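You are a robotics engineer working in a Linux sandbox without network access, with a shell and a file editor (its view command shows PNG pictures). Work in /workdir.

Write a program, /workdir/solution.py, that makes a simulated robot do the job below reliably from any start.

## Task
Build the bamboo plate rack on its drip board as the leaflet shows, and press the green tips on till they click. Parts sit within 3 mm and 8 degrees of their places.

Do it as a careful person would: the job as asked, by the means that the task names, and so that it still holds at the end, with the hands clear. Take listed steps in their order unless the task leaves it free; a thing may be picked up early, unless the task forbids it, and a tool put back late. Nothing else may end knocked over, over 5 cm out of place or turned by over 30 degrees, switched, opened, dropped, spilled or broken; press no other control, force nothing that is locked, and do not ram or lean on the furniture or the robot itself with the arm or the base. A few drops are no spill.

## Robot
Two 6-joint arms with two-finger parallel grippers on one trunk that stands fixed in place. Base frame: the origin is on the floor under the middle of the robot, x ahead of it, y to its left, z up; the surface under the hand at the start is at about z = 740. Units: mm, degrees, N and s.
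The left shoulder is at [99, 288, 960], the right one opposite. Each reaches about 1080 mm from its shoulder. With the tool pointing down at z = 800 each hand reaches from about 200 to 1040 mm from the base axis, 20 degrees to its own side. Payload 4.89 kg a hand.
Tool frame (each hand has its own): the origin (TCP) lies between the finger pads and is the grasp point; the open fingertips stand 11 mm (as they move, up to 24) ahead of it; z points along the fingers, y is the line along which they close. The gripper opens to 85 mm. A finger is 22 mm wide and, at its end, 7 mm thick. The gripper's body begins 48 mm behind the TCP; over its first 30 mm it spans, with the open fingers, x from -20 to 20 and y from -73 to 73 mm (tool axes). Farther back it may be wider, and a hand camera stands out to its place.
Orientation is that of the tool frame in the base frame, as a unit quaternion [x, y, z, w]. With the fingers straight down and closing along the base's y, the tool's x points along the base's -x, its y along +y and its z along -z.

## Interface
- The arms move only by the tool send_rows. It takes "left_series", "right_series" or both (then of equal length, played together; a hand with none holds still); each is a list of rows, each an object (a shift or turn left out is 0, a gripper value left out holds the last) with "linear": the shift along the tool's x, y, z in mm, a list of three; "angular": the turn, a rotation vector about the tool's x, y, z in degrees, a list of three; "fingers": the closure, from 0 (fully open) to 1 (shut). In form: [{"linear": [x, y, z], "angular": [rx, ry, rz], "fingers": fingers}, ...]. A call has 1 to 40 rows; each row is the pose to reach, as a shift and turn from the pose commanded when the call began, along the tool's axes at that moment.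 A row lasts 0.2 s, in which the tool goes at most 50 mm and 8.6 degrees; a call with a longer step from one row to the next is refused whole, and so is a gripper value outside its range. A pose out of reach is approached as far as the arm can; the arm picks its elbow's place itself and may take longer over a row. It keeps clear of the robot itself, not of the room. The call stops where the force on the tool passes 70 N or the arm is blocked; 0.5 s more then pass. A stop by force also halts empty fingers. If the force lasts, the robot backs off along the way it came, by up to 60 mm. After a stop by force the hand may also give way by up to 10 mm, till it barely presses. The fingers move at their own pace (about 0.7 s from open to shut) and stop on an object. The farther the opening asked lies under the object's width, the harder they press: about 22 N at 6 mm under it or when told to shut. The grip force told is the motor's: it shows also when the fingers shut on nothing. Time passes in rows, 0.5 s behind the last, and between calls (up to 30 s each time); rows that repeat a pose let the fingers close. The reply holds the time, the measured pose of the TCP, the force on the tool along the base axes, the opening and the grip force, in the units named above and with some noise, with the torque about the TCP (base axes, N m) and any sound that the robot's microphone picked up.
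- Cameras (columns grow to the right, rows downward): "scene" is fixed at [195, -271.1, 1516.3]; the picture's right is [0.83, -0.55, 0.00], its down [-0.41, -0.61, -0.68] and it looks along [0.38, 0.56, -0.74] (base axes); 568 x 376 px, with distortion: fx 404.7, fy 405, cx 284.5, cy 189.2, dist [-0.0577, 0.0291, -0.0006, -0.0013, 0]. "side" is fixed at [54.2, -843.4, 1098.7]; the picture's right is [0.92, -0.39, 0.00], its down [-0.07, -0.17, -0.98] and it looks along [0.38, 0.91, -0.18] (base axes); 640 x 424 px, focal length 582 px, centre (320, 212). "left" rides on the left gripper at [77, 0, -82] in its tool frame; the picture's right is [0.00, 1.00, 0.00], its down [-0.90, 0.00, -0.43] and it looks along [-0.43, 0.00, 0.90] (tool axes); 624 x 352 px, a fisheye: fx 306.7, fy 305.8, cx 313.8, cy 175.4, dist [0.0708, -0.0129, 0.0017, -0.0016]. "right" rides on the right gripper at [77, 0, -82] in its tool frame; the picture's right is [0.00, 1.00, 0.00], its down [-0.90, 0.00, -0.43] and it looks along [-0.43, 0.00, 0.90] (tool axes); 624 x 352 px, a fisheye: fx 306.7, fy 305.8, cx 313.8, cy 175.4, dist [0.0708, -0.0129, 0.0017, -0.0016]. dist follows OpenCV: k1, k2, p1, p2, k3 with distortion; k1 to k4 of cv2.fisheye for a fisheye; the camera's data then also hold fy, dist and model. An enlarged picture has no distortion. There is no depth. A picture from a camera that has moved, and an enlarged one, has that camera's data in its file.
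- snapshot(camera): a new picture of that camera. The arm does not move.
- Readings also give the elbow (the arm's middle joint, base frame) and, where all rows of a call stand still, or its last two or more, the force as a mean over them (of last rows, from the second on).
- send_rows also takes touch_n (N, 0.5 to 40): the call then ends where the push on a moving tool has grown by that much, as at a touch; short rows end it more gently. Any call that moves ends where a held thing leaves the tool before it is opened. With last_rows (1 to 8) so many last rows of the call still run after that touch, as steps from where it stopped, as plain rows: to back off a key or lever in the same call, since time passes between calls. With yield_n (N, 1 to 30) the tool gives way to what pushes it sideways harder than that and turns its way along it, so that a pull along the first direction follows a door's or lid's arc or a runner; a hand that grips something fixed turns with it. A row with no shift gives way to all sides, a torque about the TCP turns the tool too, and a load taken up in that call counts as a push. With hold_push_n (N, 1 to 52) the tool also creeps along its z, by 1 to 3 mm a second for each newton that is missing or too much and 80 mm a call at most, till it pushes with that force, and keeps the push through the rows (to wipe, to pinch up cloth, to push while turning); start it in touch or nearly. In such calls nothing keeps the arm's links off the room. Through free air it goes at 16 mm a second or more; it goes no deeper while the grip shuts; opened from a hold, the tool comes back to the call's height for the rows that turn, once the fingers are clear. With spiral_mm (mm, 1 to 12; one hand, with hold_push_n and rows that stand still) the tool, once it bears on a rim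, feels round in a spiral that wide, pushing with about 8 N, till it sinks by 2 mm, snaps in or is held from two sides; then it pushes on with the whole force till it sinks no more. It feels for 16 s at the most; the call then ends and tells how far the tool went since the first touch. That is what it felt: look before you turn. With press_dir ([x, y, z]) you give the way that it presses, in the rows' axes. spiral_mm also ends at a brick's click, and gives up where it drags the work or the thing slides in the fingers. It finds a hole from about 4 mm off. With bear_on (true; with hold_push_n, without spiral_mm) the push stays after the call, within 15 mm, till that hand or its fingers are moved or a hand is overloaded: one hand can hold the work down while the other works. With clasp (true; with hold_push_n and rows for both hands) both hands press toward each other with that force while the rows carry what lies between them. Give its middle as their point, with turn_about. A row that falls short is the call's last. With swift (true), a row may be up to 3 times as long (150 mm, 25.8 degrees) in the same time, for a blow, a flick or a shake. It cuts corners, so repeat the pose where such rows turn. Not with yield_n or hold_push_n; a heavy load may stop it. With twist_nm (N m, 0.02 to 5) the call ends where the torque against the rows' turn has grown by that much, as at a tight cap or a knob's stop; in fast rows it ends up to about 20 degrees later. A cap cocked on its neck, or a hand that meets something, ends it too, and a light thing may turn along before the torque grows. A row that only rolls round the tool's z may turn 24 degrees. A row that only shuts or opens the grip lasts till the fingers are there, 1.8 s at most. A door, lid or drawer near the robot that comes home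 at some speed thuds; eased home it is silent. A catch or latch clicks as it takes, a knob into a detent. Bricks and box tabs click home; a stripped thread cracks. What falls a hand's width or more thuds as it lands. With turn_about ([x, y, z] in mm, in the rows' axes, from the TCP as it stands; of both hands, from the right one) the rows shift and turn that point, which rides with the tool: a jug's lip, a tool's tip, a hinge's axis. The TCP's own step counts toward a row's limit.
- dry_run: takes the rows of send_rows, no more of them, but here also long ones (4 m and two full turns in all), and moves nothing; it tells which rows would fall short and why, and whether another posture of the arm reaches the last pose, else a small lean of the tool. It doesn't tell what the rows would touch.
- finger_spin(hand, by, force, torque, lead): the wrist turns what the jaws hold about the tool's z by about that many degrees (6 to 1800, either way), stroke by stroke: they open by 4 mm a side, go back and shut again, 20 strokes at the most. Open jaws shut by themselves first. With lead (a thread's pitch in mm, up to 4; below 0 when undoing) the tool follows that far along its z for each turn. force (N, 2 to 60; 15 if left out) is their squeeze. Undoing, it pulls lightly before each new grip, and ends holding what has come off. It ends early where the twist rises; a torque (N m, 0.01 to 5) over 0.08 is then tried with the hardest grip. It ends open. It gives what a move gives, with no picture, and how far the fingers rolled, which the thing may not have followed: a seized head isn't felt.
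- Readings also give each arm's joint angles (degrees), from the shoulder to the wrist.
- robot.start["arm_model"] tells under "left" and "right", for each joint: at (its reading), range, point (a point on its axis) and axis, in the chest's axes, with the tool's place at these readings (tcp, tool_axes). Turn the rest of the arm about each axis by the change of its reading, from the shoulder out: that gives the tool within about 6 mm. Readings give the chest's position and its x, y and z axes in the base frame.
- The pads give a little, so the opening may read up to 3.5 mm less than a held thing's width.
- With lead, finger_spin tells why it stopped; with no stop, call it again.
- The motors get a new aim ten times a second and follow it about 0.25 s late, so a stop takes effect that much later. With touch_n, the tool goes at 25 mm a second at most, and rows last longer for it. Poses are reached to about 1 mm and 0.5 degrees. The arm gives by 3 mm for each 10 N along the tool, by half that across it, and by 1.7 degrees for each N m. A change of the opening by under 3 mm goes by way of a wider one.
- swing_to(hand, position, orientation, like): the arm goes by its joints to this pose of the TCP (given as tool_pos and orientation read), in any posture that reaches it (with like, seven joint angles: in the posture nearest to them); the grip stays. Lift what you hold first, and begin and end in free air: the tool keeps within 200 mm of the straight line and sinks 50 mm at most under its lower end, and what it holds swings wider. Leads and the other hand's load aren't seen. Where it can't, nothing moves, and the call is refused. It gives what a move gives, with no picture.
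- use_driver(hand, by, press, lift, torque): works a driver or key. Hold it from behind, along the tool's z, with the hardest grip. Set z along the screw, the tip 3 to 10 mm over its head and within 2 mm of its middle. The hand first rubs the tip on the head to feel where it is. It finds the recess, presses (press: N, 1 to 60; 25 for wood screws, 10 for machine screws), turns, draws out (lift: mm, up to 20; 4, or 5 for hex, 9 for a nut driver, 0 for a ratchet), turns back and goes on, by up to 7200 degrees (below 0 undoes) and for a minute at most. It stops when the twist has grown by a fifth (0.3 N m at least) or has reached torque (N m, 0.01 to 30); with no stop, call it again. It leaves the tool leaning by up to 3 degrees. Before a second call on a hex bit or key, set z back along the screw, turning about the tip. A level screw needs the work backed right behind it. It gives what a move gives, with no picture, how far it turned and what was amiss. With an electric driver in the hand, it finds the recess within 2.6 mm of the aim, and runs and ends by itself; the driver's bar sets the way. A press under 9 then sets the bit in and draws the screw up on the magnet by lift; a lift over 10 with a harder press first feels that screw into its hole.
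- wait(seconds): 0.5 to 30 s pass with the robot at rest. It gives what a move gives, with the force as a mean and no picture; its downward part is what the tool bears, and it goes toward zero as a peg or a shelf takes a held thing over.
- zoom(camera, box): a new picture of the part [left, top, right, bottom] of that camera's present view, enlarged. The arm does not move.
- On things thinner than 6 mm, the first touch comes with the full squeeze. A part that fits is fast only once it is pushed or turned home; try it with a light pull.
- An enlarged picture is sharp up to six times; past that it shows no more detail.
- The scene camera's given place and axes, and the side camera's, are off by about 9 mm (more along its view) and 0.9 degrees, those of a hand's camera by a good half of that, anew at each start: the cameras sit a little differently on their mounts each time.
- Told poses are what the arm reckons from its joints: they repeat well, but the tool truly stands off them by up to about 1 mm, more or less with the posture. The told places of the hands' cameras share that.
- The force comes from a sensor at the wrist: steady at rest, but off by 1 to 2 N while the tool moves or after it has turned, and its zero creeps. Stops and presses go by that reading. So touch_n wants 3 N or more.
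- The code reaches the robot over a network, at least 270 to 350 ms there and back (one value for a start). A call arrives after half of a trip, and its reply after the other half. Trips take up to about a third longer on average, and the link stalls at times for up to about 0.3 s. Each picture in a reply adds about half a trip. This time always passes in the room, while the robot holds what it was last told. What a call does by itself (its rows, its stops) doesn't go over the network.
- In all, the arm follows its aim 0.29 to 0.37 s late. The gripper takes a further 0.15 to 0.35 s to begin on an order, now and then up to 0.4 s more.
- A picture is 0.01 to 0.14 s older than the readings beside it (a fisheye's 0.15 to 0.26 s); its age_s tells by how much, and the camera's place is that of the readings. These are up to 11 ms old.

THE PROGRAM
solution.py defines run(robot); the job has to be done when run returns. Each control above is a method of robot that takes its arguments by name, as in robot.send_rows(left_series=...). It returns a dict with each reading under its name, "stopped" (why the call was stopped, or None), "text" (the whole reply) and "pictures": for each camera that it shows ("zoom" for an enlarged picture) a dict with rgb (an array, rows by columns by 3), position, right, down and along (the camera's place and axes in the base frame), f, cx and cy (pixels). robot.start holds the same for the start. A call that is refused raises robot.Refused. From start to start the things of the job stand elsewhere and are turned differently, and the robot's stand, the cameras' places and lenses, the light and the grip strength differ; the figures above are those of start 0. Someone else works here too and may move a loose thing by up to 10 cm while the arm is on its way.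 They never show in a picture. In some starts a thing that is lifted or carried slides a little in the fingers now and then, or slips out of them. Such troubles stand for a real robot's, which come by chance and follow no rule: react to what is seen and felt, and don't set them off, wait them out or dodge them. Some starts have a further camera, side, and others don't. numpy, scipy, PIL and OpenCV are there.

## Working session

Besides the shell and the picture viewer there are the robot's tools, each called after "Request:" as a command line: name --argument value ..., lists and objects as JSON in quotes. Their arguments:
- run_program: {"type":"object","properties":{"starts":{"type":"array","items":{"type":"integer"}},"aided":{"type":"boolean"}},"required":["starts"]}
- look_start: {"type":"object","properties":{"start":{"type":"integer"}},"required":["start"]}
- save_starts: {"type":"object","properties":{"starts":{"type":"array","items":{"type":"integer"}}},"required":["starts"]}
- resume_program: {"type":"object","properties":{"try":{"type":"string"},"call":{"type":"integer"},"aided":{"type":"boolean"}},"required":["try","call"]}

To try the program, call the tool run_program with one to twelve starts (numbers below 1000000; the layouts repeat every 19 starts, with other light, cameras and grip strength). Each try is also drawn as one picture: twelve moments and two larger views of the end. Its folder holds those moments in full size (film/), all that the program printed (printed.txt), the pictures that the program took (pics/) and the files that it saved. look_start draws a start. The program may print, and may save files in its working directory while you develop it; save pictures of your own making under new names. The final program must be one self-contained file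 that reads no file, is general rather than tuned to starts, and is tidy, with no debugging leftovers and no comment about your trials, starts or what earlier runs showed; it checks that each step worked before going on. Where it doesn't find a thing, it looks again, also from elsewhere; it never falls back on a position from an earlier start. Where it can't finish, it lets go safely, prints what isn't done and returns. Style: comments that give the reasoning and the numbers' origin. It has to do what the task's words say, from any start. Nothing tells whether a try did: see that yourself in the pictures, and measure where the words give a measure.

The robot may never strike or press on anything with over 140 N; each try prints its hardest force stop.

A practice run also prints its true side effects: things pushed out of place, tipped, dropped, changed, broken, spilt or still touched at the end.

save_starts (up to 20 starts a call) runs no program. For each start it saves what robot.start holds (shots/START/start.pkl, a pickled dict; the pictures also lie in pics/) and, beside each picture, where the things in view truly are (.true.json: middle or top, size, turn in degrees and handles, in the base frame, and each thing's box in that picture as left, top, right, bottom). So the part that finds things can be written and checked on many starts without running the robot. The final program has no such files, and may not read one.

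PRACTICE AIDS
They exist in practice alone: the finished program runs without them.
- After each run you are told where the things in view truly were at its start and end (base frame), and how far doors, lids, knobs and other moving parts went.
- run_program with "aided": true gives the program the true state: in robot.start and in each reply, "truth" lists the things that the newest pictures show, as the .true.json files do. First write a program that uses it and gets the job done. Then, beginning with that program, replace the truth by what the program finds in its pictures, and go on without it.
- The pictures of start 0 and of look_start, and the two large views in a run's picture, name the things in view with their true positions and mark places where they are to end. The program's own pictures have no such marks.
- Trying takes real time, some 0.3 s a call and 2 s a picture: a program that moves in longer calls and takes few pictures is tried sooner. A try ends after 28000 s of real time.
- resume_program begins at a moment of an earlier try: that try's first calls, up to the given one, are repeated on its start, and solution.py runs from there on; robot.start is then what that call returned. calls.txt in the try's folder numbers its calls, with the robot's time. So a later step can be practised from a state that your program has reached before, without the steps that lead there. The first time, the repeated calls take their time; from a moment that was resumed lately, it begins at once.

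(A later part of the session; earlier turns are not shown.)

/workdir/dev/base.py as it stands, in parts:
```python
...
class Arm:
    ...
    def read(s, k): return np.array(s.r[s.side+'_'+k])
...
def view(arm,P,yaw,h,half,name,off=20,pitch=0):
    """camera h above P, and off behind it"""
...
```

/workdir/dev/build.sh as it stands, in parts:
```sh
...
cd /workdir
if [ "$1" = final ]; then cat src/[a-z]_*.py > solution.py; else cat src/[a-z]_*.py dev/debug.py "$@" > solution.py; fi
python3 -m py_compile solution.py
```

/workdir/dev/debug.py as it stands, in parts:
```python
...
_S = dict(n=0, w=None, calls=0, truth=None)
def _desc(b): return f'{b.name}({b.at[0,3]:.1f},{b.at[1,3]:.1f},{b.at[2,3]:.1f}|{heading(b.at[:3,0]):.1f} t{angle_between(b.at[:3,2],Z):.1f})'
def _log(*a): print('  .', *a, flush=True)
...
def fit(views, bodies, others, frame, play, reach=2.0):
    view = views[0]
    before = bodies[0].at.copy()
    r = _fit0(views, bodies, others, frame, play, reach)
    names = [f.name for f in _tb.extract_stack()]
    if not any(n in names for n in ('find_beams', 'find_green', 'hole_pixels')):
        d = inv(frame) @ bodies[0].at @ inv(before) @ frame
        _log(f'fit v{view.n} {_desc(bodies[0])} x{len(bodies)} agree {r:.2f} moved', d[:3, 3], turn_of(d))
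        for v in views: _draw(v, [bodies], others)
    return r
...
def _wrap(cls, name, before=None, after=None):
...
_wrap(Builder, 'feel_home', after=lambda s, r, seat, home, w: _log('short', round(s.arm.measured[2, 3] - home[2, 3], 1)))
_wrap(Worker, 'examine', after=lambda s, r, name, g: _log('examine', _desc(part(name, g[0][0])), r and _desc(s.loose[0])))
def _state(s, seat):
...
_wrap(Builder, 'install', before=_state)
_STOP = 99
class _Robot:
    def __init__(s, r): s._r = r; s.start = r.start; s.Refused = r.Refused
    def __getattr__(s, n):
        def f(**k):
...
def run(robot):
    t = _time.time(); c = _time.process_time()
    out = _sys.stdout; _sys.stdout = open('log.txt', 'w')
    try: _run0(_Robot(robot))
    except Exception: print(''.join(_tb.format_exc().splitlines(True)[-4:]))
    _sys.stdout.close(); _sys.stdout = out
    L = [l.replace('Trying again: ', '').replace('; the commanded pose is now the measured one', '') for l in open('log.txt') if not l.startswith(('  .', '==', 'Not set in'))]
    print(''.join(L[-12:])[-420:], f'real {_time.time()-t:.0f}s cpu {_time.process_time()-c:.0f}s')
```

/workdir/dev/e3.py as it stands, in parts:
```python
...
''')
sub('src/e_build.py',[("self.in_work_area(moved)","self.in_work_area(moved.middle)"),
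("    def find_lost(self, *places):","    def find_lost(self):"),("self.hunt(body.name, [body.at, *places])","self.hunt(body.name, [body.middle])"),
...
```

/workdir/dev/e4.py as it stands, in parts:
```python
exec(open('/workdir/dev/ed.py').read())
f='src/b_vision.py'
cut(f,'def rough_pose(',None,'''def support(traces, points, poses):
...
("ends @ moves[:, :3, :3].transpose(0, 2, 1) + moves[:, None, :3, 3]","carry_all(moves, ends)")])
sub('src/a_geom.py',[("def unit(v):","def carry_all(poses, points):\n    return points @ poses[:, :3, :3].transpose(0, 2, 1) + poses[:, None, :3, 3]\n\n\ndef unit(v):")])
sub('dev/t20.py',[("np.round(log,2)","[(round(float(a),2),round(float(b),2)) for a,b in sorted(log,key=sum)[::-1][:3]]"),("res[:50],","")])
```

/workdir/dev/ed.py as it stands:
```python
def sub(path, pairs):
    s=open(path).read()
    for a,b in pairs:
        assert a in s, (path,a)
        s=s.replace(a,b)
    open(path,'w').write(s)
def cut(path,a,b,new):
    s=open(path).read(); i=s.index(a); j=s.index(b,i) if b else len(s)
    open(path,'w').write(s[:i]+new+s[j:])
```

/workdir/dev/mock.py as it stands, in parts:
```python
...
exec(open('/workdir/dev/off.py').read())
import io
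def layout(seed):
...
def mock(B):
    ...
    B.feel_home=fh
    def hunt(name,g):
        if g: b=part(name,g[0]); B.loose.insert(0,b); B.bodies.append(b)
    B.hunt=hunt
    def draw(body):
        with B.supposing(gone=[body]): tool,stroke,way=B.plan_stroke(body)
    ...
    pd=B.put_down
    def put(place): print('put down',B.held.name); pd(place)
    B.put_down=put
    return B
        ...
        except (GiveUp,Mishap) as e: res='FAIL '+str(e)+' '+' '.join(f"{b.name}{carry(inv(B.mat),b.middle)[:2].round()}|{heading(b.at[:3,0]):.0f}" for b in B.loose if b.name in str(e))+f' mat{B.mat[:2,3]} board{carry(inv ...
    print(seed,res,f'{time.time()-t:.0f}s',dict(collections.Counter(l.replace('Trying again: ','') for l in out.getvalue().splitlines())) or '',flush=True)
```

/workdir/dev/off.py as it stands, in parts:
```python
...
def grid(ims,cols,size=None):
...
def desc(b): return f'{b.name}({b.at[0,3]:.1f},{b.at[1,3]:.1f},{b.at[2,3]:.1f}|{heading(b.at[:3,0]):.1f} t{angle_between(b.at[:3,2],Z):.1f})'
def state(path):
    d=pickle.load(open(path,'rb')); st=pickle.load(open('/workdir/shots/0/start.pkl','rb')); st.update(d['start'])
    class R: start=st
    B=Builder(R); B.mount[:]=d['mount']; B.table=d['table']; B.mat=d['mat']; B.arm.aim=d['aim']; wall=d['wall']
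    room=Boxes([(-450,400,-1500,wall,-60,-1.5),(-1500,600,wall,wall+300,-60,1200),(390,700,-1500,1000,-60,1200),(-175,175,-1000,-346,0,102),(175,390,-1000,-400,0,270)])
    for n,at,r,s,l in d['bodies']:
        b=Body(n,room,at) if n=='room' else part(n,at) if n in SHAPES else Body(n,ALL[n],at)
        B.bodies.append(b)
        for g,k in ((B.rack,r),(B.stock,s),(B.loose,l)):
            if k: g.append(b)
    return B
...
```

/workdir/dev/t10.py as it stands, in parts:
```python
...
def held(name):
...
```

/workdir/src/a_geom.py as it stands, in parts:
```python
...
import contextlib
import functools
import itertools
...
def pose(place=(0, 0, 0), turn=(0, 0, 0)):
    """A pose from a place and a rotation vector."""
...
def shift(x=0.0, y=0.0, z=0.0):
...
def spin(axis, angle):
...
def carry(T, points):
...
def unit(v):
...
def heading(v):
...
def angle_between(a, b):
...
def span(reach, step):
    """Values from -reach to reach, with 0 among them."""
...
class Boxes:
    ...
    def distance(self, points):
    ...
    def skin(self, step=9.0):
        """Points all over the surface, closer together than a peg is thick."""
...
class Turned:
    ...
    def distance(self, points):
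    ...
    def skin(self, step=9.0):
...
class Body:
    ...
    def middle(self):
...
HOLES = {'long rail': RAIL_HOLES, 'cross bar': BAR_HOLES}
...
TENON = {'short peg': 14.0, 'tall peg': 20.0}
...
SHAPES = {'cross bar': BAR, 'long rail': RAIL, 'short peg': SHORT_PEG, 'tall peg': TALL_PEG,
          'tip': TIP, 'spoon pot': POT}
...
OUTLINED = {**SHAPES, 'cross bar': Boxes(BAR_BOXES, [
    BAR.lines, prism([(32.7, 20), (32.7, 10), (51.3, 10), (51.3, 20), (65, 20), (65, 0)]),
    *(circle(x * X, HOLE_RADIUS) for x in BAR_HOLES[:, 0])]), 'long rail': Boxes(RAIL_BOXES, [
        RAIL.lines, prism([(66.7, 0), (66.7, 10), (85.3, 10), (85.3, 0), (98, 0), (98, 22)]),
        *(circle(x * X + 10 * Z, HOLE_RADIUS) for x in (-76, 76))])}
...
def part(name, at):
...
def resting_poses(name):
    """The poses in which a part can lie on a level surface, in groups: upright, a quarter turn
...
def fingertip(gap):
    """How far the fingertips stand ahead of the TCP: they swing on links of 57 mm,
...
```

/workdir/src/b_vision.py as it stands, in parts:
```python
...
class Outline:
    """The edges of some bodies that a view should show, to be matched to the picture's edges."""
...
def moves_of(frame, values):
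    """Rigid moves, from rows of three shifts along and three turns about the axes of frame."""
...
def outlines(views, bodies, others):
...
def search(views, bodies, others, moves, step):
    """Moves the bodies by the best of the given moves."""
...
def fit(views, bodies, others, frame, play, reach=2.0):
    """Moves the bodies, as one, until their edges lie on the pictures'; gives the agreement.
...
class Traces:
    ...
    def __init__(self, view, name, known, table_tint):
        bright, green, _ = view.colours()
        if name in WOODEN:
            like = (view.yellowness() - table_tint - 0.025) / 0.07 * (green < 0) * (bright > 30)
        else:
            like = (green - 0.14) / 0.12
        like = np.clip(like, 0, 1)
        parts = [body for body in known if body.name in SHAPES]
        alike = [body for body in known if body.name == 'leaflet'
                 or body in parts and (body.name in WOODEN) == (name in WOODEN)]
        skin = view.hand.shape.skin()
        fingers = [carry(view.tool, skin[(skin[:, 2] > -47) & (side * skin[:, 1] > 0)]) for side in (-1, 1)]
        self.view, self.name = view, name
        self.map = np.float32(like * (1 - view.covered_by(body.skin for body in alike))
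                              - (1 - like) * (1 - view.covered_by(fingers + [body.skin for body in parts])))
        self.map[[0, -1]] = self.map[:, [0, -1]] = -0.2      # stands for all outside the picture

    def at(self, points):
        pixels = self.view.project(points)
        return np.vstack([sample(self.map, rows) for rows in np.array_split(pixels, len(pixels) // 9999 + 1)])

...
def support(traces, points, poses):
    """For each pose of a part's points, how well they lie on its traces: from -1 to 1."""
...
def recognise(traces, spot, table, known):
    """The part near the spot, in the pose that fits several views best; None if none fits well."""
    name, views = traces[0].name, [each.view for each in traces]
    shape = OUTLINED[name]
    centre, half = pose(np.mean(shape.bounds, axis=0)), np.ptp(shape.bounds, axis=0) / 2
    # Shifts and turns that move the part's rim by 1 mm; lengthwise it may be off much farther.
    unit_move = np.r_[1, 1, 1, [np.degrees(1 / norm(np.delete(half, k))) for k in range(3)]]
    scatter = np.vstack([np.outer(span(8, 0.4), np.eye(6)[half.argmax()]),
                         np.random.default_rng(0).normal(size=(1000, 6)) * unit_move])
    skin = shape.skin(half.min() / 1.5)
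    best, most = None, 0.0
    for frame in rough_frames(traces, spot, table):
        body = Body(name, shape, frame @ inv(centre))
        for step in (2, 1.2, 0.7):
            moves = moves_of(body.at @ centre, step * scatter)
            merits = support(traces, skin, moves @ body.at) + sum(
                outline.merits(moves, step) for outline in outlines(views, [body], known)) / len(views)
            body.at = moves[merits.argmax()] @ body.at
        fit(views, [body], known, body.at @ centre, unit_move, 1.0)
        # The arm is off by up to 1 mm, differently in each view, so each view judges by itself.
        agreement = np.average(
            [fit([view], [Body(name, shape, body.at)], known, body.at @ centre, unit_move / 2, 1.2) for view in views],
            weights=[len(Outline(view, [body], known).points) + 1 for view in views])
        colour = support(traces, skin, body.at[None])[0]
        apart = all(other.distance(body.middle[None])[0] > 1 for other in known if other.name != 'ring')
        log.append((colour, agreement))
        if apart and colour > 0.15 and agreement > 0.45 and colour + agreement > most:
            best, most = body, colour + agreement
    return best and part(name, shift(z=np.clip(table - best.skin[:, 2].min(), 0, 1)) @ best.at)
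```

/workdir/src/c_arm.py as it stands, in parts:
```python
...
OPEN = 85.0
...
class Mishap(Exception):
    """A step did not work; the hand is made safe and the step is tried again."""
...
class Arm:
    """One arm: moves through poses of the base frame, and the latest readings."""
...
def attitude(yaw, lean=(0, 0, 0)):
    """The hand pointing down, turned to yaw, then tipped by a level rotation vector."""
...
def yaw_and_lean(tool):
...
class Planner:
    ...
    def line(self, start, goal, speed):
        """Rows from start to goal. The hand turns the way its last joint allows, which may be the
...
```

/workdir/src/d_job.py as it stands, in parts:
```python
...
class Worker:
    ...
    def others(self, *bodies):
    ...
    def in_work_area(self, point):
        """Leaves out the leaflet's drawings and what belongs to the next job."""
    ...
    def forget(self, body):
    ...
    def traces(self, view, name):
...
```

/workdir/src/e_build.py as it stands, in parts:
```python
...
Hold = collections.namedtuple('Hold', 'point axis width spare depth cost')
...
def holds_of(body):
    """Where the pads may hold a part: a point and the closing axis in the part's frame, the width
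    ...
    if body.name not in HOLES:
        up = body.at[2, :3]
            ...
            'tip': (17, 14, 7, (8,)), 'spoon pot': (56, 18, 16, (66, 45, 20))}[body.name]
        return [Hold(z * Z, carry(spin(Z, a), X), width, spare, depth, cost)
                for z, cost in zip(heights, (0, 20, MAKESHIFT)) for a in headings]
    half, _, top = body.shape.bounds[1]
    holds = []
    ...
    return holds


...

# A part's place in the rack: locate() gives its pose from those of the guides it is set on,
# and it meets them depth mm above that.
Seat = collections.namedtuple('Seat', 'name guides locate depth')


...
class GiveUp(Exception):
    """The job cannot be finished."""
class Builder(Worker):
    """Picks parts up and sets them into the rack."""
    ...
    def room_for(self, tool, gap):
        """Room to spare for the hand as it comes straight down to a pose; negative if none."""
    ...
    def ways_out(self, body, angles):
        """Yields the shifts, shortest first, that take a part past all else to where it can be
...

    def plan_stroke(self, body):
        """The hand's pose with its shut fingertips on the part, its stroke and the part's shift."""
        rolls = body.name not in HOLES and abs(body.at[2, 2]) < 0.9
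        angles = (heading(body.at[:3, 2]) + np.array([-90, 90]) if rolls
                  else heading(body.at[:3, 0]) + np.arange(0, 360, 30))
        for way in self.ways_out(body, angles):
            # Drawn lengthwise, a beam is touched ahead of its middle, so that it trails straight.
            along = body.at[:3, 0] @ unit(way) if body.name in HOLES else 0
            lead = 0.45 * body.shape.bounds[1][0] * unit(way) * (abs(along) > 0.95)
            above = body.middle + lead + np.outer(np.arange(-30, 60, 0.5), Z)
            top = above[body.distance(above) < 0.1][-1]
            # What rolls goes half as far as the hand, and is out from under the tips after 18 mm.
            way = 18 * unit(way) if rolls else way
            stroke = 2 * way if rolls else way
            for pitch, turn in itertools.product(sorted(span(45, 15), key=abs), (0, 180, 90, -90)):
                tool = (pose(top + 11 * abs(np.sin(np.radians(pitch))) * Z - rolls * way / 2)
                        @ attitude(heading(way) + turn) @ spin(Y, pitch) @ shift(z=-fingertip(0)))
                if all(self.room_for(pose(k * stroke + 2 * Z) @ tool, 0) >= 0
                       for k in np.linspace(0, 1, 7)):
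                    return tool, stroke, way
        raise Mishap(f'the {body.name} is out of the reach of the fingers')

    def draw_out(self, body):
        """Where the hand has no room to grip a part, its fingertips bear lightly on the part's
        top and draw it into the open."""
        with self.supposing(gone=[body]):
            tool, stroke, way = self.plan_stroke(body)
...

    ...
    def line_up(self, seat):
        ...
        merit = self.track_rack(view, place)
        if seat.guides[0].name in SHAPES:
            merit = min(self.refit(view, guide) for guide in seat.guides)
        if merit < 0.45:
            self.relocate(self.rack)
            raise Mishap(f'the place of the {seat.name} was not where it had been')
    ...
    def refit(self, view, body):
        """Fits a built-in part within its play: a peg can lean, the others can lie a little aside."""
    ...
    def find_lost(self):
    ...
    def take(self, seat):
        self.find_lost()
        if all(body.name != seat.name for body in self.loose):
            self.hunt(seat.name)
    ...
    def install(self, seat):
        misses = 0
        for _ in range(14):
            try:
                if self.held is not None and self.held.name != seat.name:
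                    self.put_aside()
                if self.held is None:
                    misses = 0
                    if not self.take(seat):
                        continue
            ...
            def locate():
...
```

```bash
cd /workdir && cat > dev/e5.py <<'E'
exec(open('/workdir/dev/ed.py').read())
f='src/b_vision.py'
sub(f,[('''        self.map[[0, -1]] = self.map[:, [0, -1]] = -0.2      # stands for all outside the picture
''','''        self.map[[0, -1]] = self.map[:, [0, -1]] = -0.2      # stands for all outside the picture
        # The picture with all else blacked out has no shadows or other edges to mislead a search.
        self.cutout = copy.copy(view)
        self.cutout.rgb, self.cutout.fields = view.rgb * np.float32(like ** 2)[..., None], {}
'''),
('''        for step in (2, 1.2, 0.7):
            moves = moves_of(body.at @ centre, step * scatter)
            merits = support(traces, skin, moves @ body.at) + sum(
                outline.merits(moves, step) for outline in outlines(views, [body], known)) / len(views)
            body.at = moves[merits.argmax()] @ body.at
        fit(views, [body], known, body.at @ centre, unit_move, 1.0)
''','''        for step in (2, 1.2):
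            moves = moves_of(body.at @ centre, step * scatter)
            merits = support(traces, skin, moves @ body.at) + sum(
                outline.merits(moves, step) for outline in outlines(cutouts, [body], known)) / len(views)
            body.at = moves[merits.argmax()] @ body.at
            fit(cutouts, [body], known, body.at @ centre, 3 * unit_move, 2 * step)
        colour = support(traces, skin, body.at[None])[0]
        fit(views, [body], known, body.at @ centre, unit_move / 2, 1.0)
'''),
('''        colour = support(traces, skin, body.at[None])[0]
        apart''','''        apart'''),
("    name, views = traces[0].name, [each.view for each in traces]\n    shape = OUTLINED[name]\n    centre","    views, cutouts = zip(*((each.view, each.cutout) for each in traces))\n    name = traces[0].name\n    shape = OUTLINED[name]\n    centre"),
("colour + agreement > most","2 * colour + agreement > most"),("body, colour + agreement","body, 2 * colour + agreement"),
])
sub('src/a_geom.py',[("import functools","import copy\nimport functools")])
E
python3 dev/e5.py; time N=40 python3 dev/t20.py 019_start165 019_start154 019_start160 019_start166 017_start143 2>&1 | grep -v 'None \[\]' | cut -c10-400
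```

```text
165 [276, 279, 282] tall peg [864.4, 148.4] -> tall peg(854.8,149.0,745.3|-0.5 t89.9) [(0.66, 0.83), (0.57, 0.63)]
165 [288, 291, 294] tall peg [859.0, 138.6] -> tall peg(854.6,149.1,746.2|-177.3 t90.4) [(0.63, 0.85), (0.6, 0.64)]
165 [330, 333, 336] tall peg [344.3, -91.0] -> None [(-0.21, 0.4), (-0.21, 0.3)]
165 [348, 351, 354] tall peg [640.3, 97.7] -> None [(-0.23, 0.34), (-0.26, 0.3)]
165 [403, 406, 409] tall peg [863.2, 123.0] -> tall peg(854.7,149.0,746.1|-178.4 t90.3) [(0.63, 0.81), (0.55, 0.67)]
165 [412, 415, 418] tall peg [892.9, 17.5] -> None [(0.14, 0.43), (0.16, 0.37)]
165 [455, 458, 461] tall peg [866.4, 65.4] -> tall peg(854.8,148.9,746.0|-178.0 t90.2) [(0.32, 0.77), (0.35, 0.6)]
165 [488, 491, 494] tall peg [832.8, 260.4] -> None [(0.21, 0.39), (0.2, 0.3)]
165 [497, 500, 503] tall peg [885.2, 218.0] -> tall peg(854.3,149.1,745.5|-152.9 t89.8) [(0.23, 0.83), (0.27, 0.62)]
165 [547, 550, 553] tall peg [849.9, 94.2] -> tall peg(854.9,149.2,747.3|-171.0 t90.8) [(0.44, 0.78), (0.4, 0.65)]
165 [556, 559, 562] tall peg [859.7, 139.6] -> tall peg(854.6,149.2,746.1|-3.3 t90.3) [(0.56, 0.81), (0.58, 0.61)]
165 [607, 610, 613] tall peg [864.5, 150.0] -> tall peg(854.5,149.1,746.0|-178.8 t90.3) [(0.64, 0.83), (0.51, 0.65)]
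165 [616, 619, 622] tall peg [859.4, 81.4] -> tall peg(854.8,149.1,745.6|-179.6 t90.0) [(0.46, 0.76), (0.46, 0.64)]
165 [671, 674, 677] tall peg [851.1, 120.8] -> tall peg(854.5,149.3,746.0|-168.4 t90.2) [(0.55, 0.78), (0.5, 0.66)]
165 [680, 683, 686] tall peg [893.7, 18.3] -> None [(0.09, 0.45), (0.05, 0.46)]
165 [743, 746, 749] tall peg [843.6, 194.5] -> tall peg(854.4,149.2,746.2|1.2 t90.0) [(0.6, 0.8), (0.52, 0.62)]
165 [755, 758, 761] tall peg [833.1, 262.1] -> None [(0.04, 0.44), (0.06, 0.37)]
165 [764, 767, 770] tall peg [885.4, 219.7] -> tall peg(853.6,141.2,743.5|165.0 t87.2) [(0.19, 0.62), (0.21, 0.53)]
154 [113, 116, 119] long rail [794.0, 146.1] -> long rail(805.2,149.4,749.1|-86.8 t89.9) [(0.89, 0.79), (0.79, 0.6), (0.87, 0.44)]
154 [161, 164, 167] long rail [431.7, 49.5] -> long rail(439.2,42.3,749.4|39.8 t90.0) [(0.88, 0.87), (0.88, 0.86), (0.84, 0.6)]
160 [61, 64, 67] cross bar [702.0, 365.9] -> cross bar(699.9,366.0,750.9|179.5 t0.2) [(0.43, 0.98), (0.43, 0.98), (0.47, 0.73)]
166 [316, 319, 322] tip [805.1, 92.4] -> tip(805.2,92.3,740.2|-5.2 t0.2) [(0.89, 0.89), (0.89, 0.88), (0.89, 0.56)]
143 [292, 295, 298] tall peg [381.9, 125.7] -> tall peg(471.3,215.4,745.8|133.0 t90.2) [(0.96, 0.8), (0.89, 0.55)]
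real	2m46.661s
user	2m45.774s
sys	0m2.315s
```

```bash
cd /workdir && cat > dev/e6.py <<'E'
exec(open('/workdir/dev/ed.py').read())
f='src/e_build.py'
sub('src/b_vision.py',[("        log.append((colour, agreement))\n",""),("agreement > 0.45 and 2","agreement > 0.55 and 2")])
cut(f,'    def plan_stroke(','    def draw_out','''    def plan_stroke(self, body):
        """The hand's pose with its shut fingertips on the part, its stroke and the part's shift."""
        is_round = body.name not in HOLES and abs(body.at[2, 2]) < 0.9
        axis = unit(body.at[:3, 2 if is_round else 0] * (1, 1, 0))
        for way in self.ways_out(body, heading(axis) + np.arange(0, 360, 90 if is_round else 30)):
            ahead = unit(way)
            lengthwise = abs(axis @ ahead) > 0.95
            rolls = is_round and not lengthwise
            # Drawn lengthwise, a part is touched ahead of its middle, so that it trails straight.
            length = np.ptp(body.skin @ ahead)
            for lead in (-5, 0, 4) if rolls else (0.22 * length, 0) if lengthwise else (0,):
                above = body.middle + (not rolls) * lead * ahead + np.outer(np.arange(-30, 60, 0.5), Z)
                top = above[body.distance(above) < 0.1][-1] + rolls * lead * ahead
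                # What rolls goes half as far as the hand, till it is out from under the tips.
                stroke, moved = ((26 - 2 * lead) * ahead, (9 - lead) * ahead) if rolls else (way, way)
                for pitch, turn in itertools.product(sorted(span(45, 15), key=abs), (0, 180, 90, -90)):
                    tool = (pose(top + 11 * abs(np.sin(np.radians(pitch))) * Z)
                            @ attitude(heading(way) + turn) @ spin(Y, pitch) @ shift(z=-fingertip(0)))
                    # Leaning fingers touch with one edge, which has to lie across a round part.
                    steady = not (is_round and pitch and abs(tool[:3, 1] @ axis) > 0.5)
                    if steady and all(self.room_for(pose(k * stroke + 2 * Z) @ tool, 0) >= 0
                                      for k in np.linspace(0, 1, 7)):
                        return tool, stroke, moved
        raise Mishap(f'the {body.name} is out of the reach of the fingers')

''')
sub(f,[('''        return [Hold(z * Z, carry(spin(Z, a), X), width, spare, depth, cost)
                for z, cost in zip(heights, (0, 20, MAKESHIFT)) for a in headings]
''','''        holds = [Hold(z * Z, carry(spin(Z, a), X), width, room, depth, cost + more)
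                 for z, cost in zip(heights, (0, 20, MAKESHIFT)) for a in headings
                 for room, more in ((spare, 0), (6, 8))]
        length = body.shape.z[-1]
        if length <= OPEN - 5:     # from end to end, where it has rolled up against something
            holds.append(Hold(length / 2 * Z, Z, length, 5, depth, MAKESHIFT + 10))
        return holds
'''),
('''        self.find_lost()
        if all(body.name != seat.name for body in self.loose):''','''        if all(body.name != seat.name for body in self.loose):'''),
('''                    misses = 0
                    if not self.take(seat):''','''                    misses = 0
                    self.find_lost()
                    # What went missing at its seat may turn out to be in it.
                    for body in filter(seat.holds, self.loose):
                        self.loose.remove(body)
                        self.rack.append(body)
                        return body
                    if not self.take(seat):'''),
('''# A part's place in the rack: locate() gives its pose from those of the guides it is set on,
# and it meets them depth mm above that.
Seat = collections.namedtuple('Seat', 'name guides locate depth')
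''','''class Seat(collections.namedtuple('Seat', 'name guides locate depth')):
    """A part's place in the rack: locate() gives its pose from those of the guides it is set on,
    and it meets them depth mm above that."""

    def holds(self, body):
        off = inv(self.locate()) @ body.at
        return (body.name == self.name and norm(off[:3, 3]) < 2 and angle_between(off[:3, 2], Z) < 5
                and (body.name not in HOLES or abs(off[1, 0]) < 0.03))
'''),
])
E
python3 dev/e6.py; grep -n -B12 "Trying" runs/019_start157/log.txt | head -16 | cut -c1-170
```

```text
39-  . fit v66 cross bar(684.8,222.3,751.0|-3.9 t0.0) x1 agree 1.00 moved [0.13 0.09 0.  ] [0.   0.   0.05]
40-== long rail call 66 t=141.6
41-  . plan long rail(545.0,247.4,740.2|90.4 t0.0) w18 cost 14 yaw -90 lean [45.  0.] at [-9.1  0.  27.2] to seat
42-  . fit v69 long rail(544.7,246.7,740.2|90.5 t0.0) x1 agree 1.00 moved [-0.27 -0.06  0.  ] [0. 0. 0.]
43-  . c71 t152.2 n6 {'touch_n': 5} p [544.6, 237.7, 767.2] y-89.82 F [0.2, -0.6, -0.4] gap 38.0 
44-  . c72 t154.0 n1  p [544.6, 237.7, 767.1] y-89.82 F [-0.3, -0.3, 0.0] gap 18.0 
45-  . fit v76 long rail(755.7,294.3,790.4|86.1 t0.3) x1 agree 0.91 moved [-0.04 -0.09  0.01] [ 0.06 -0.12 -0.07]
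46-  . in hand moved [-0.04 -0.09  0.01] [ 0.06 -0.12 -0.07] foot [-0.06 -0.09 -0.01]
47-  . fit v76 board(687.3,262.5,740.2|-93.9 t0.0) x8 agree 0.97 moved [-0.12  0.42  0.  ] [0.   0.   0.07]
48-  . fit v76 cross bar(695.0,374.3,751.0|-3.9 t0.0) x1 agree 0.96 moved [-0.02  0.04  0.  ] [ 0.    0.   -0.02]
49-  . fit v76 cross bar(684.7,222.6,751.0|-3.9 t0.0) x1 agree 0.00 moved [0. 0. 0.] [0. 0. 0.]
50-  . fit v79 board(687.8,262.8,740.2|-94.0 t0.0) x8 agree 0.64 moved [-0.18  0.29  0.  ] [ 0.    0.   -0.08]
51:Trying again: the place of the long rail was not where it had been
--
54-  . fit v84 long rail(756.9,294.4,791.2|86.2 t0.4) x1 agree 0.85 moved [ 1.04 -0.07 -0.99] [ 0.04 -0.9  -0.05]
55-  . fit v84 long rail(756.9,294.2,791.7|86.2 t0.6) x1 agree 0.90 moved [-0.66 -0.09  0.63] [ 0.02  0.98 -0.03]
```

```bash
cd /workdir && python3 - <<'E'
exec(open('/workdir/dev/ed.py').read())
sub('src/e_build.py',[('''        if seat.guides[0].name in SHAPES:
            merit = min(self.refit(view, guide) for guide in seat.guides)
        if merit < 0.45:
            self.relocate''','''        merit = min((self.refit(view, guide) for guide in seat.guides if guide.name in SHAPES
                     and Outline(view, [guide], self.others(guide)).usable), default=merit)
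        if merit < 0.45:
            self.relocate''')])
E
cat > dev/drop.py <<'E'

# dev: drops parts at random moments, and skips seats that cannot be filled
_D = dict(rng=None, due=None, done=False)
_P = {'cross bar': .3, 'long rail': .3, 'short peg': .3, 'tall peg': .4, 'tip': .5, 'spoon pot': .9}
def _pk0(s, body, grasp):
    if _D['rng'] is None: _D['rng'] = np.random.default_rng(int(s.table * 1e4))
    _D['due'] = None
    if not _D['done'] and _D['rng'].random() < _P[body.name]: _D['due'] = int(_D['rng'].integers(2, 30))
    _D['done'] = True
_wrap(Builder, 'pick', before=_pk0)
_play0 = Arm.play
def _play(self, poses, gap=None, gap_from=0, **o):
    w = _S['w']
    if w and w.held and _D['due'] is not None and self is w.arm and gap is None and not o:
        if _D['due'] <= len(poses):
            k, _D['due'] = _D['due'], None
            _play0(self, poses[:k], min(self.gap + 10, 85), max(k - 3, 0))
            _log('DROP', w.held.name, self.aim[:3, 3], 'call', _S['calls'])
            _play0(self, [self.aim], 0)
            return 'dropped ' + w.held.name
        _D['due'] -= len(poses)
    return _play0(self, poses, gap, gap_from, **o)
Arm.play = _play
_inst0 = Builder.install
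def _inst(self, seat):
    _D['done'] = False
    if getattr(seat.guides[0], 'ghost', False): return None
    try: return _inst0(self, seat)
    except GiveUp as e:
        if seat.name in HOLES: raise
        print('SKIPPED', e)
        _state(self, seat)
        stuck = [b for b in self.loose if b.name == seat.name and b not in self.stock]
        if stuck and 'be found' not in str(e): self.loose.remove(stuck[0])
        g = part(seat.name, seat.locate()); g.ghost = True
        return g
Builder.install = _inst
E
python3 - <<'E'
exec(open('/workdir/dev/ed.py').read())
sub('dev/debug.py',[("_log('examine', _desc(part(name, g[0][0])), r and _desc(s.loose[0])))","_log('examine', name, g.round(1).tolist(), 'call', _S['calls'], r and _desc(s.loose[0])))"),
("('find_beams', 'find_green', 'hole_pixels')","('find_beams', 'find_green', 'hole_pixels', 'recognise')"),
("_STOP = 99\n","_STOP = 99\n_wrap(Builder, 'plan_stroke', after=lambda s, r, b: _log('stroke', _desc(b), yaw_and_lean(r[0]), r[1]))\n_wrap(Worker, 'hunt', before=lambda s, *a: _log('hunt', a, 'call', _S['calls']))\n"),
("    print(''.join(L[-12:])[-420:]","    L = [l for k, l in enumerate(L) if l not in L[max(k-1,0):k]]\n    print(''.join(L[-12:])[-300:]")])
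E
export OMP_NUM_THREADS=1; timeout 200 python3 dev/mock.py 1,33,51; dev/build.sh dev/drop.py
```

```text
Traceback (most recent call last):
  File "/workdir/dev/mock.py", line 53, in <module>
    B=mock(layout(seed)); t=time.time(); out=io.StringIO()
           ~~~~~~^^^^^^
  File "/workdir/dev/mock.py", line 20, in layout
    if all(o.distance(b.skin).min()>18 for o in B.bodies[1:]) and s[:,1].max()<322 and s[:,1].min()>-335 and B.in_work_area(b): break
                                                                                                             ~~~~~~~~~~~~~~^^^
  File "/workdir/src/d_job.py", line 141, in in_work_area
    x, y, _ = carry(inv(self.mat), point)
              ~~~~~^^^^^^^^^^^^^^^^^^^^^^
  File "/workdir/src/a_geom.py", line 45, in carry
    return np.asarray(points, float) @ T[:3, :3].T + T[:3, 3]
           ~~~~~~~~~~^^^^^^^^^^^^^^^
TypeError: float() argument must be a string or a real number, not 'Body'
```

```bash
cd /workdir && python3 - <<'E'
exec(open('/workdir/dev/ed.py').read())
sub('dev/mock.py',[("B.in_work_area(b)","B.in_work_area(b.middle)"),
("""    def hunt(name,g):
        if g: b=part(name,g[0]); B.loose.insert(0,b); B.bodies.append(b)
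    B.hunt=hunt
""","""    def fl():
        while B.lost: b=B.lost.pop(); B.loose.insert(0,b); B.bodies.append(b)
    B.find_lost=fl
"""),("pd(place)\n","""pd(place); b=B.loose[0]; b.at=b.at if b.name not in TENON else pose((*b.middle[:2],B.table),heading(b.at[:3,2])*Z)@resting_poses(b.name)[0][0]\n""")])
E
cat > dev/mock2.py <<'E'
# kinematic test: a part lies somewhere near the rack; can it be set in?
__name__='x'; exec(open('/workdir/dev/mock.py').read())
states=collections.defaultdict(list)
for f in sorted(glob.glob('runs/01[79]*/dbg/state_*.st')): states[int(os.path.basename(f)[6:8])].append(f)
def seat_for(B,n):
    g=lambda nm:[b for b in B.rack if b.name==nm]
    if n<10: r=g('long rail')[(n-4)//3]; x=38*((n-4)%3-1); return Seat('short peg',[r],lambda:r.at@shift(x,0,8),14)
    if n<14: r=g('long rail')[(n-10)//2]; x=76*((n-10)%2*2-1); return Seat('tall peg',[r],lambda:r.at@shift(x,0,2),20)
    if n<18: p=g('tall peg')[n-14]; return Seat('tip',[p],lambda:pose(carry(p.at,120*Z)),8)
    return Seat('spoon pot',[B.rack[1]],lambda:B.rack[1].at,9)
def case(seed):
    r=np.random.default_rng(seed); n=int(r.integers(4,19)); f=states[n][r.integers(len(states[n]))]
    B=state(f); seat=seat_for(B,n); body=[b for b in B.loose if b.name==seat.name][0]; B.forget(body)
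    for b in [b for b in B.loose if b.name==seat.name]: B.loose.remove(b)
    rest=[p for g in resting_poses(seat.name)[:1 if seat.name in TENON else 3] for p in g]
    def gap(b): return min(o.distance(carry(b.at,b.shape.skin(3))[carry(b.at,b.shape.skin(3))[:,2]>b.skin[:,2].min()+3]).min() for o in B.bodies)
    while True:
        xy=seat.locate()[:2,3]+r.normal(size=2)*70
        z=B.table+(10.8 if B.rack[0].distance(np.array([[*xy,B.table+5]]))[0]<0 else 0)
        if z>B.table and r.random()<.3 and seat.name in TENON: z+=22
        b=part(seat.name,pose((*xy,z),r.uniform(0,360)*Z)@rest[r.choice([0,1,1,1,2]) if len(rest)>1 else 0])
        if z>B.table+30 and sum(o.distance(b.skin).min()<3 for o in B.rack if o.name in HOLES)<2: continue
        if gap(b)>.5 and B.in_work_area(b.middle): break
    if abs(b.at[2,2])<.5 and r.random()<.6:
        d=np.cross(Z,b.at[:3,2])*r.choice([-1,1])
        for k in range(40):
            c=part(b.name,pose(d)@b.at)
            if gap(c)<.3 or (z>B.table and B.rack[0].distance(np.array([[*c.middle[:2],B.table+5]]))[0]>0): break
            b=c
    B.loose.insert(0,b); B.bodies.append(b)
    return B,seat,b
def top(B,b,title=''):
    im=np.full((300,330,3),255,np.uint8); c=B.rack[0].middle
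    def px(p): return np.c_[165-(p[:,1]-c[1])*.7,150-(p[:,0]-c[0])*.7].astype(np.int32)
    w=px(carry(B.mat,[(0,325,0)]))[0,0]; cv2.line(im,(int(w),0),(int(w),400),(0,0,0),2)
    for o in B.bodies[1:]+[b]: cv2.polylines(im,[cv2.convexHull(px(o.skin))],True,(0,0,255) if o is b else (255,0,0) if o.name=='tall peg' else (90,90,90),1)
    cv2.putText(im,title,(5,290),0,.5,(0,0,255)); return im
for seed in (range(int(sys.argv[1]),int(sys.argv[2])) if len(sys.argv)==3 else map(int,sys.argv[1].split(',')) if len(sys.argv)==2 else ()):
    B,seat,b=case(seed); mock(B); t=time.time(); out=io.StringIO(); d=desc(b); n=[0]
    rec=B.recover
    def rc(m):
        rec(m); n[0]+='reach' in str(m)
        if n[0]: raise GiveUp('x')
    B.recover=rc
    with contextlib.redirect_stdout(out):
        try: B.install(seat); res='ok'
        except (GiveUp,Mishap) as e: res='FAIL'; cv2.imwrite(f'/tmp/fail_{seed}.png',top(B,b,f'{seed} {d}'))
    print(seed,res,d,f'{time.time()-t:.0f}s',dict(collections.Counter(l.replace('Trying again: ','') for l in out.getvalue().splitlines())) or '',flush=True)
E
sed -i 's/(-175,175,-1000,-346,0,102)/(-175,175,-1000,-440,0,102),(-128,128,-440,-346,0,102)/' dev/off.py
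export OMP_NUM_THREADS=1 OPENBLAS_NUM_THREADS=1; (timeout 500 python3 dev/mock2.py 0 50 > /tmp/m0.txt 2>&1 & timeout 500 python3 dev/mock2.py 50 100 > /tmp/m1.txt 2>&1; wait); cat /tmp/m0.txt /tmp/m1.txt | grep -c " ok"; cat /tmp/m0.txt /tmp/m1.txt | grep -v " ok" | cut -c1-200;  cat /tmp/m0.txt /tmp/m1.txt | grep " ok" | sed 's/.*s {/{/;s/.* ok.*//' | sort | uniq -c
```

```text
0
0 FAIL tip(619.2,436.4,739.6|5.9 t0.0) 11s {'the tip is out of the reach of the fingers': 1}
Traceback (most recent call last):
  File "/workdir/dev/mock2.py", line 46, in <module>
    try: B.install(seat); res='ok'
         ~~~~~~~~~^^^^^^
  File "/workdir/src/e_build.py", line 500, in install
    return self.set_in(seat, 0.6 + 0.4 * (misses % 4))
           ~~~~~~~~~~~^^^^^^^^^^^^^^^^^^^^^^^^^^^^^^^^
  File "/workdir/src/e_build.py", line 384, in set_in
    self.feel_home(seat, self.line_up(seat), widening)
                         ~~~~~~~~~~~~^^^^^^
  File "/workdir/src/e_build.py", line 325, in line_up
    merit = min((self.refit(view, guide) for guide in seat.guides if guide.name in SHAPES
  File "/workdir/src/e_build.py", line 326, in <genexpr>
    and Outline(view, [guide], self.others(guide)).usable), default=merit)
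        ~~~~~~~^^^^^^^^^^^^^^^^^^^^^^^^^^^^^^^^^^^
  File "/workdir/src/b_vision.py", line 96, in __init__
    lines = np.vstack([body.edges(view.eye) for body in bodies])
                                  ^^^^^^^^
AttributeError: 'NoneType' object has no attribute 'eye'
50 FAIL tip(671.0,275.6,759.5|85.3 t90.0) 1s {'the tip is out of the reach of the fingers': 1}
Traceback (most recent call last):
  File "/workdir/dev/mock2.py", line 46, in <module>
    try: B.install(seat); res='ok'
         ~~~~~~~~~^^^^^^
  File "/workdir/src/e_build.py", line 500, in install
    return self.set_in(seat, 0.6 + 0.4 * (misses % 4))
           ~~~~~~~~~~~^^^^^^^^^^^^^^^^^^^^^^^^^^^^^^^^
  File "/workdir/src/e_build.py", line 384, in set_in
    self.feel_home(seat, self.line_up(seat), widening)
                         ~~~~~~~~~~~~^^^^^^
  File "/workdir/src/e_build.py", line 325, in line_up
    merit = min((self.refit(view, guide) for guide in seat.guides if guide.name in SHAPES
  File "/workdir/src/e_build.py", line 326, in <genexpr>
    and Outline(view, [guide], self.others(guide)).usable), default=merit)
        ~~~~~~~^^^^^^^^^^^^^^^^^^^^^^^^^^^^^^^^^^^
  File "/workdir/src/b_vision.py", line 96, in __init__
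    lines = np.vstack([body.edges(view.eye) for body in bodies])
                                  ^^^^^^^^
AttributeError: 'NoneType' object has no attribute 'eye'
```

```bash
cd /workdir && sed -i 's/^import io/import io\nclass Outline:\n    def __init__(s,*a): s.usable=True/' dev/mock.py
export OMP_NUM_THREADS=1 OPENBLAS_NUM_THREADS=1; (timeout 500 python3 dev/mock2.py 0 50 > /tmp/m0.txt 2>&1 & timeout 500 python3 dev/mock2.py 50 100 > /tmp/m1.txt 2>&1; wait); cat /tmp/m0.txt /tmp/m1.txt | grep -c " ok"; cat /tmp/m0.txt /tmp/m1.txt | grep -v " ok" | sed 's/is out of the reach of the fingers/OOR/' | cut -c1-200;  cat /tmp/m0.txt /tmp/m1.txt | grep " ok" | sed 's/.*s {/{/;s/.* ok.*//' | sort | uniq -c
```

```text
53
0 FAIL tip(619.2,436.4,739.6|5.9 t0.0) 11s {'the tip OOR': 1}
2 FAIL tip(626.0,437.8,748.7|54.0 t90.0) 15s {'put down tip': 14}
5 FAIL tip(689.9,288.9,758.9|-0.3 t90.0) 0s {'the tip OOR': 1}
6 FAIL tall peg(722.4,456.2,746.2|18.6 t90.0) 1s {'the tall peg OOR': 1}
9 FAIL tall peg(668.5,527.2,745.6|-6.0 t90.0) 1s {'the tall peg OOR': 1}
17 FAIL tip(744.4,147.4,758.9|77.4 t90.0) 15s {'put down tip': 14}
18 FAIL tip(631.9,214.6,756.0|-150.2 t180.0) 176s {'put down tip': 14}
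25 FAIL tall peg(852.2,417.5,745.5|-76.7 t90.0) 1s {'the tall peg OOR': 1}
26 FAIL tip(454.3,441.8,748.2|-103.4 t90.0) 1s {'the tip OOR': 1}
28 FAIL tall peg(595.1,127.6,778.4|18.1 t90.0) 17s {'put down tall peg': 14}
31 FAIL tall peg(745.5,356.4,745.1|170.1 t90.0) 1s {'the tall peg OOR': 1}
33 FAIL tip(593.6,259.5,756.5|-34.7 t180.0) 183s {'put down tip': 14}
34 FAIL short peg(684.7,552.0,745.9|-125.6 t90.0) 1s {'the short peg OOR': 1}
50 FAIL tip(671.0,275.6,759.5|85.3 t90.0) 1s {'the tip OOR': 1}
53 FAIL tip(731.1,262.8,750.7|37.7 t0.0) 7s {'the tip OOR': 1}
59 FAIL tip(698.5,276.1,759.5|39.5 t90.0) 1s {'the tip OOR': 1}
61 FAIL tall peg(829.8,427.6,745.5|167.4 t90.0) 1s {'the tall peg OOR': 1}
63 FAIL tall peg(896.3,426.3,746.2|132.3 t90.0) 1s {'the tall peg OOR': 1}
73 FAIL tip(677.7,327.4,759.0|79.2 t90.0) 1s {'the tip OOR': 1}
78 FAIL tip(766.3,304.2,759.3|134.0 t90.0) 2s {'the tip OOR': 1}
Traceback (most recent call last):
  File "/workdir/dev/mock2.py", line 39, in <module>
    B,seat,b=case(seed); mock(B); t=time.time(); out=io.StringIO(); d=desc(b); n=[0]
             ~~~~^^^^^^
  File "/workdir/dev/mock2.py", line 13, in case
    B=state(f); seat=seat_for(B,n); body=[b for b in B.loose if b.name==seat.name][0]; B.forget(body)
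                                         ~~~~~~~~~~~~~~~~~~~~~~~~~~~~~~~~~~~~~~~~~^^^
IndexError: list index out of range
     27 
      1 {'drawn short peg': 1, 'put down short peg': 1}
      1 {'drawn short peg': 1}
     11 {'put down short peg': 1}
      2 {'put down spoon pot': 1}
      6 {'put down tall peg': 1}
      5 {'put down tip': 1}
```

```bash
cd /workdir && python3 - <<'E'
exec(open('/workdir/dev/off.py').read())
cv2.imwrite('/tmp/b.png',cv2.resize(grid([cv2.imread(f) for f in sorted(glob.glob('/tmp/fail_*.png'),key=lambda f:int(f[10:-4]))],5),None,fx=.9,fy=.9,interpolation=cv2.INTER_AREA))
E
```

```text
(no output)
```

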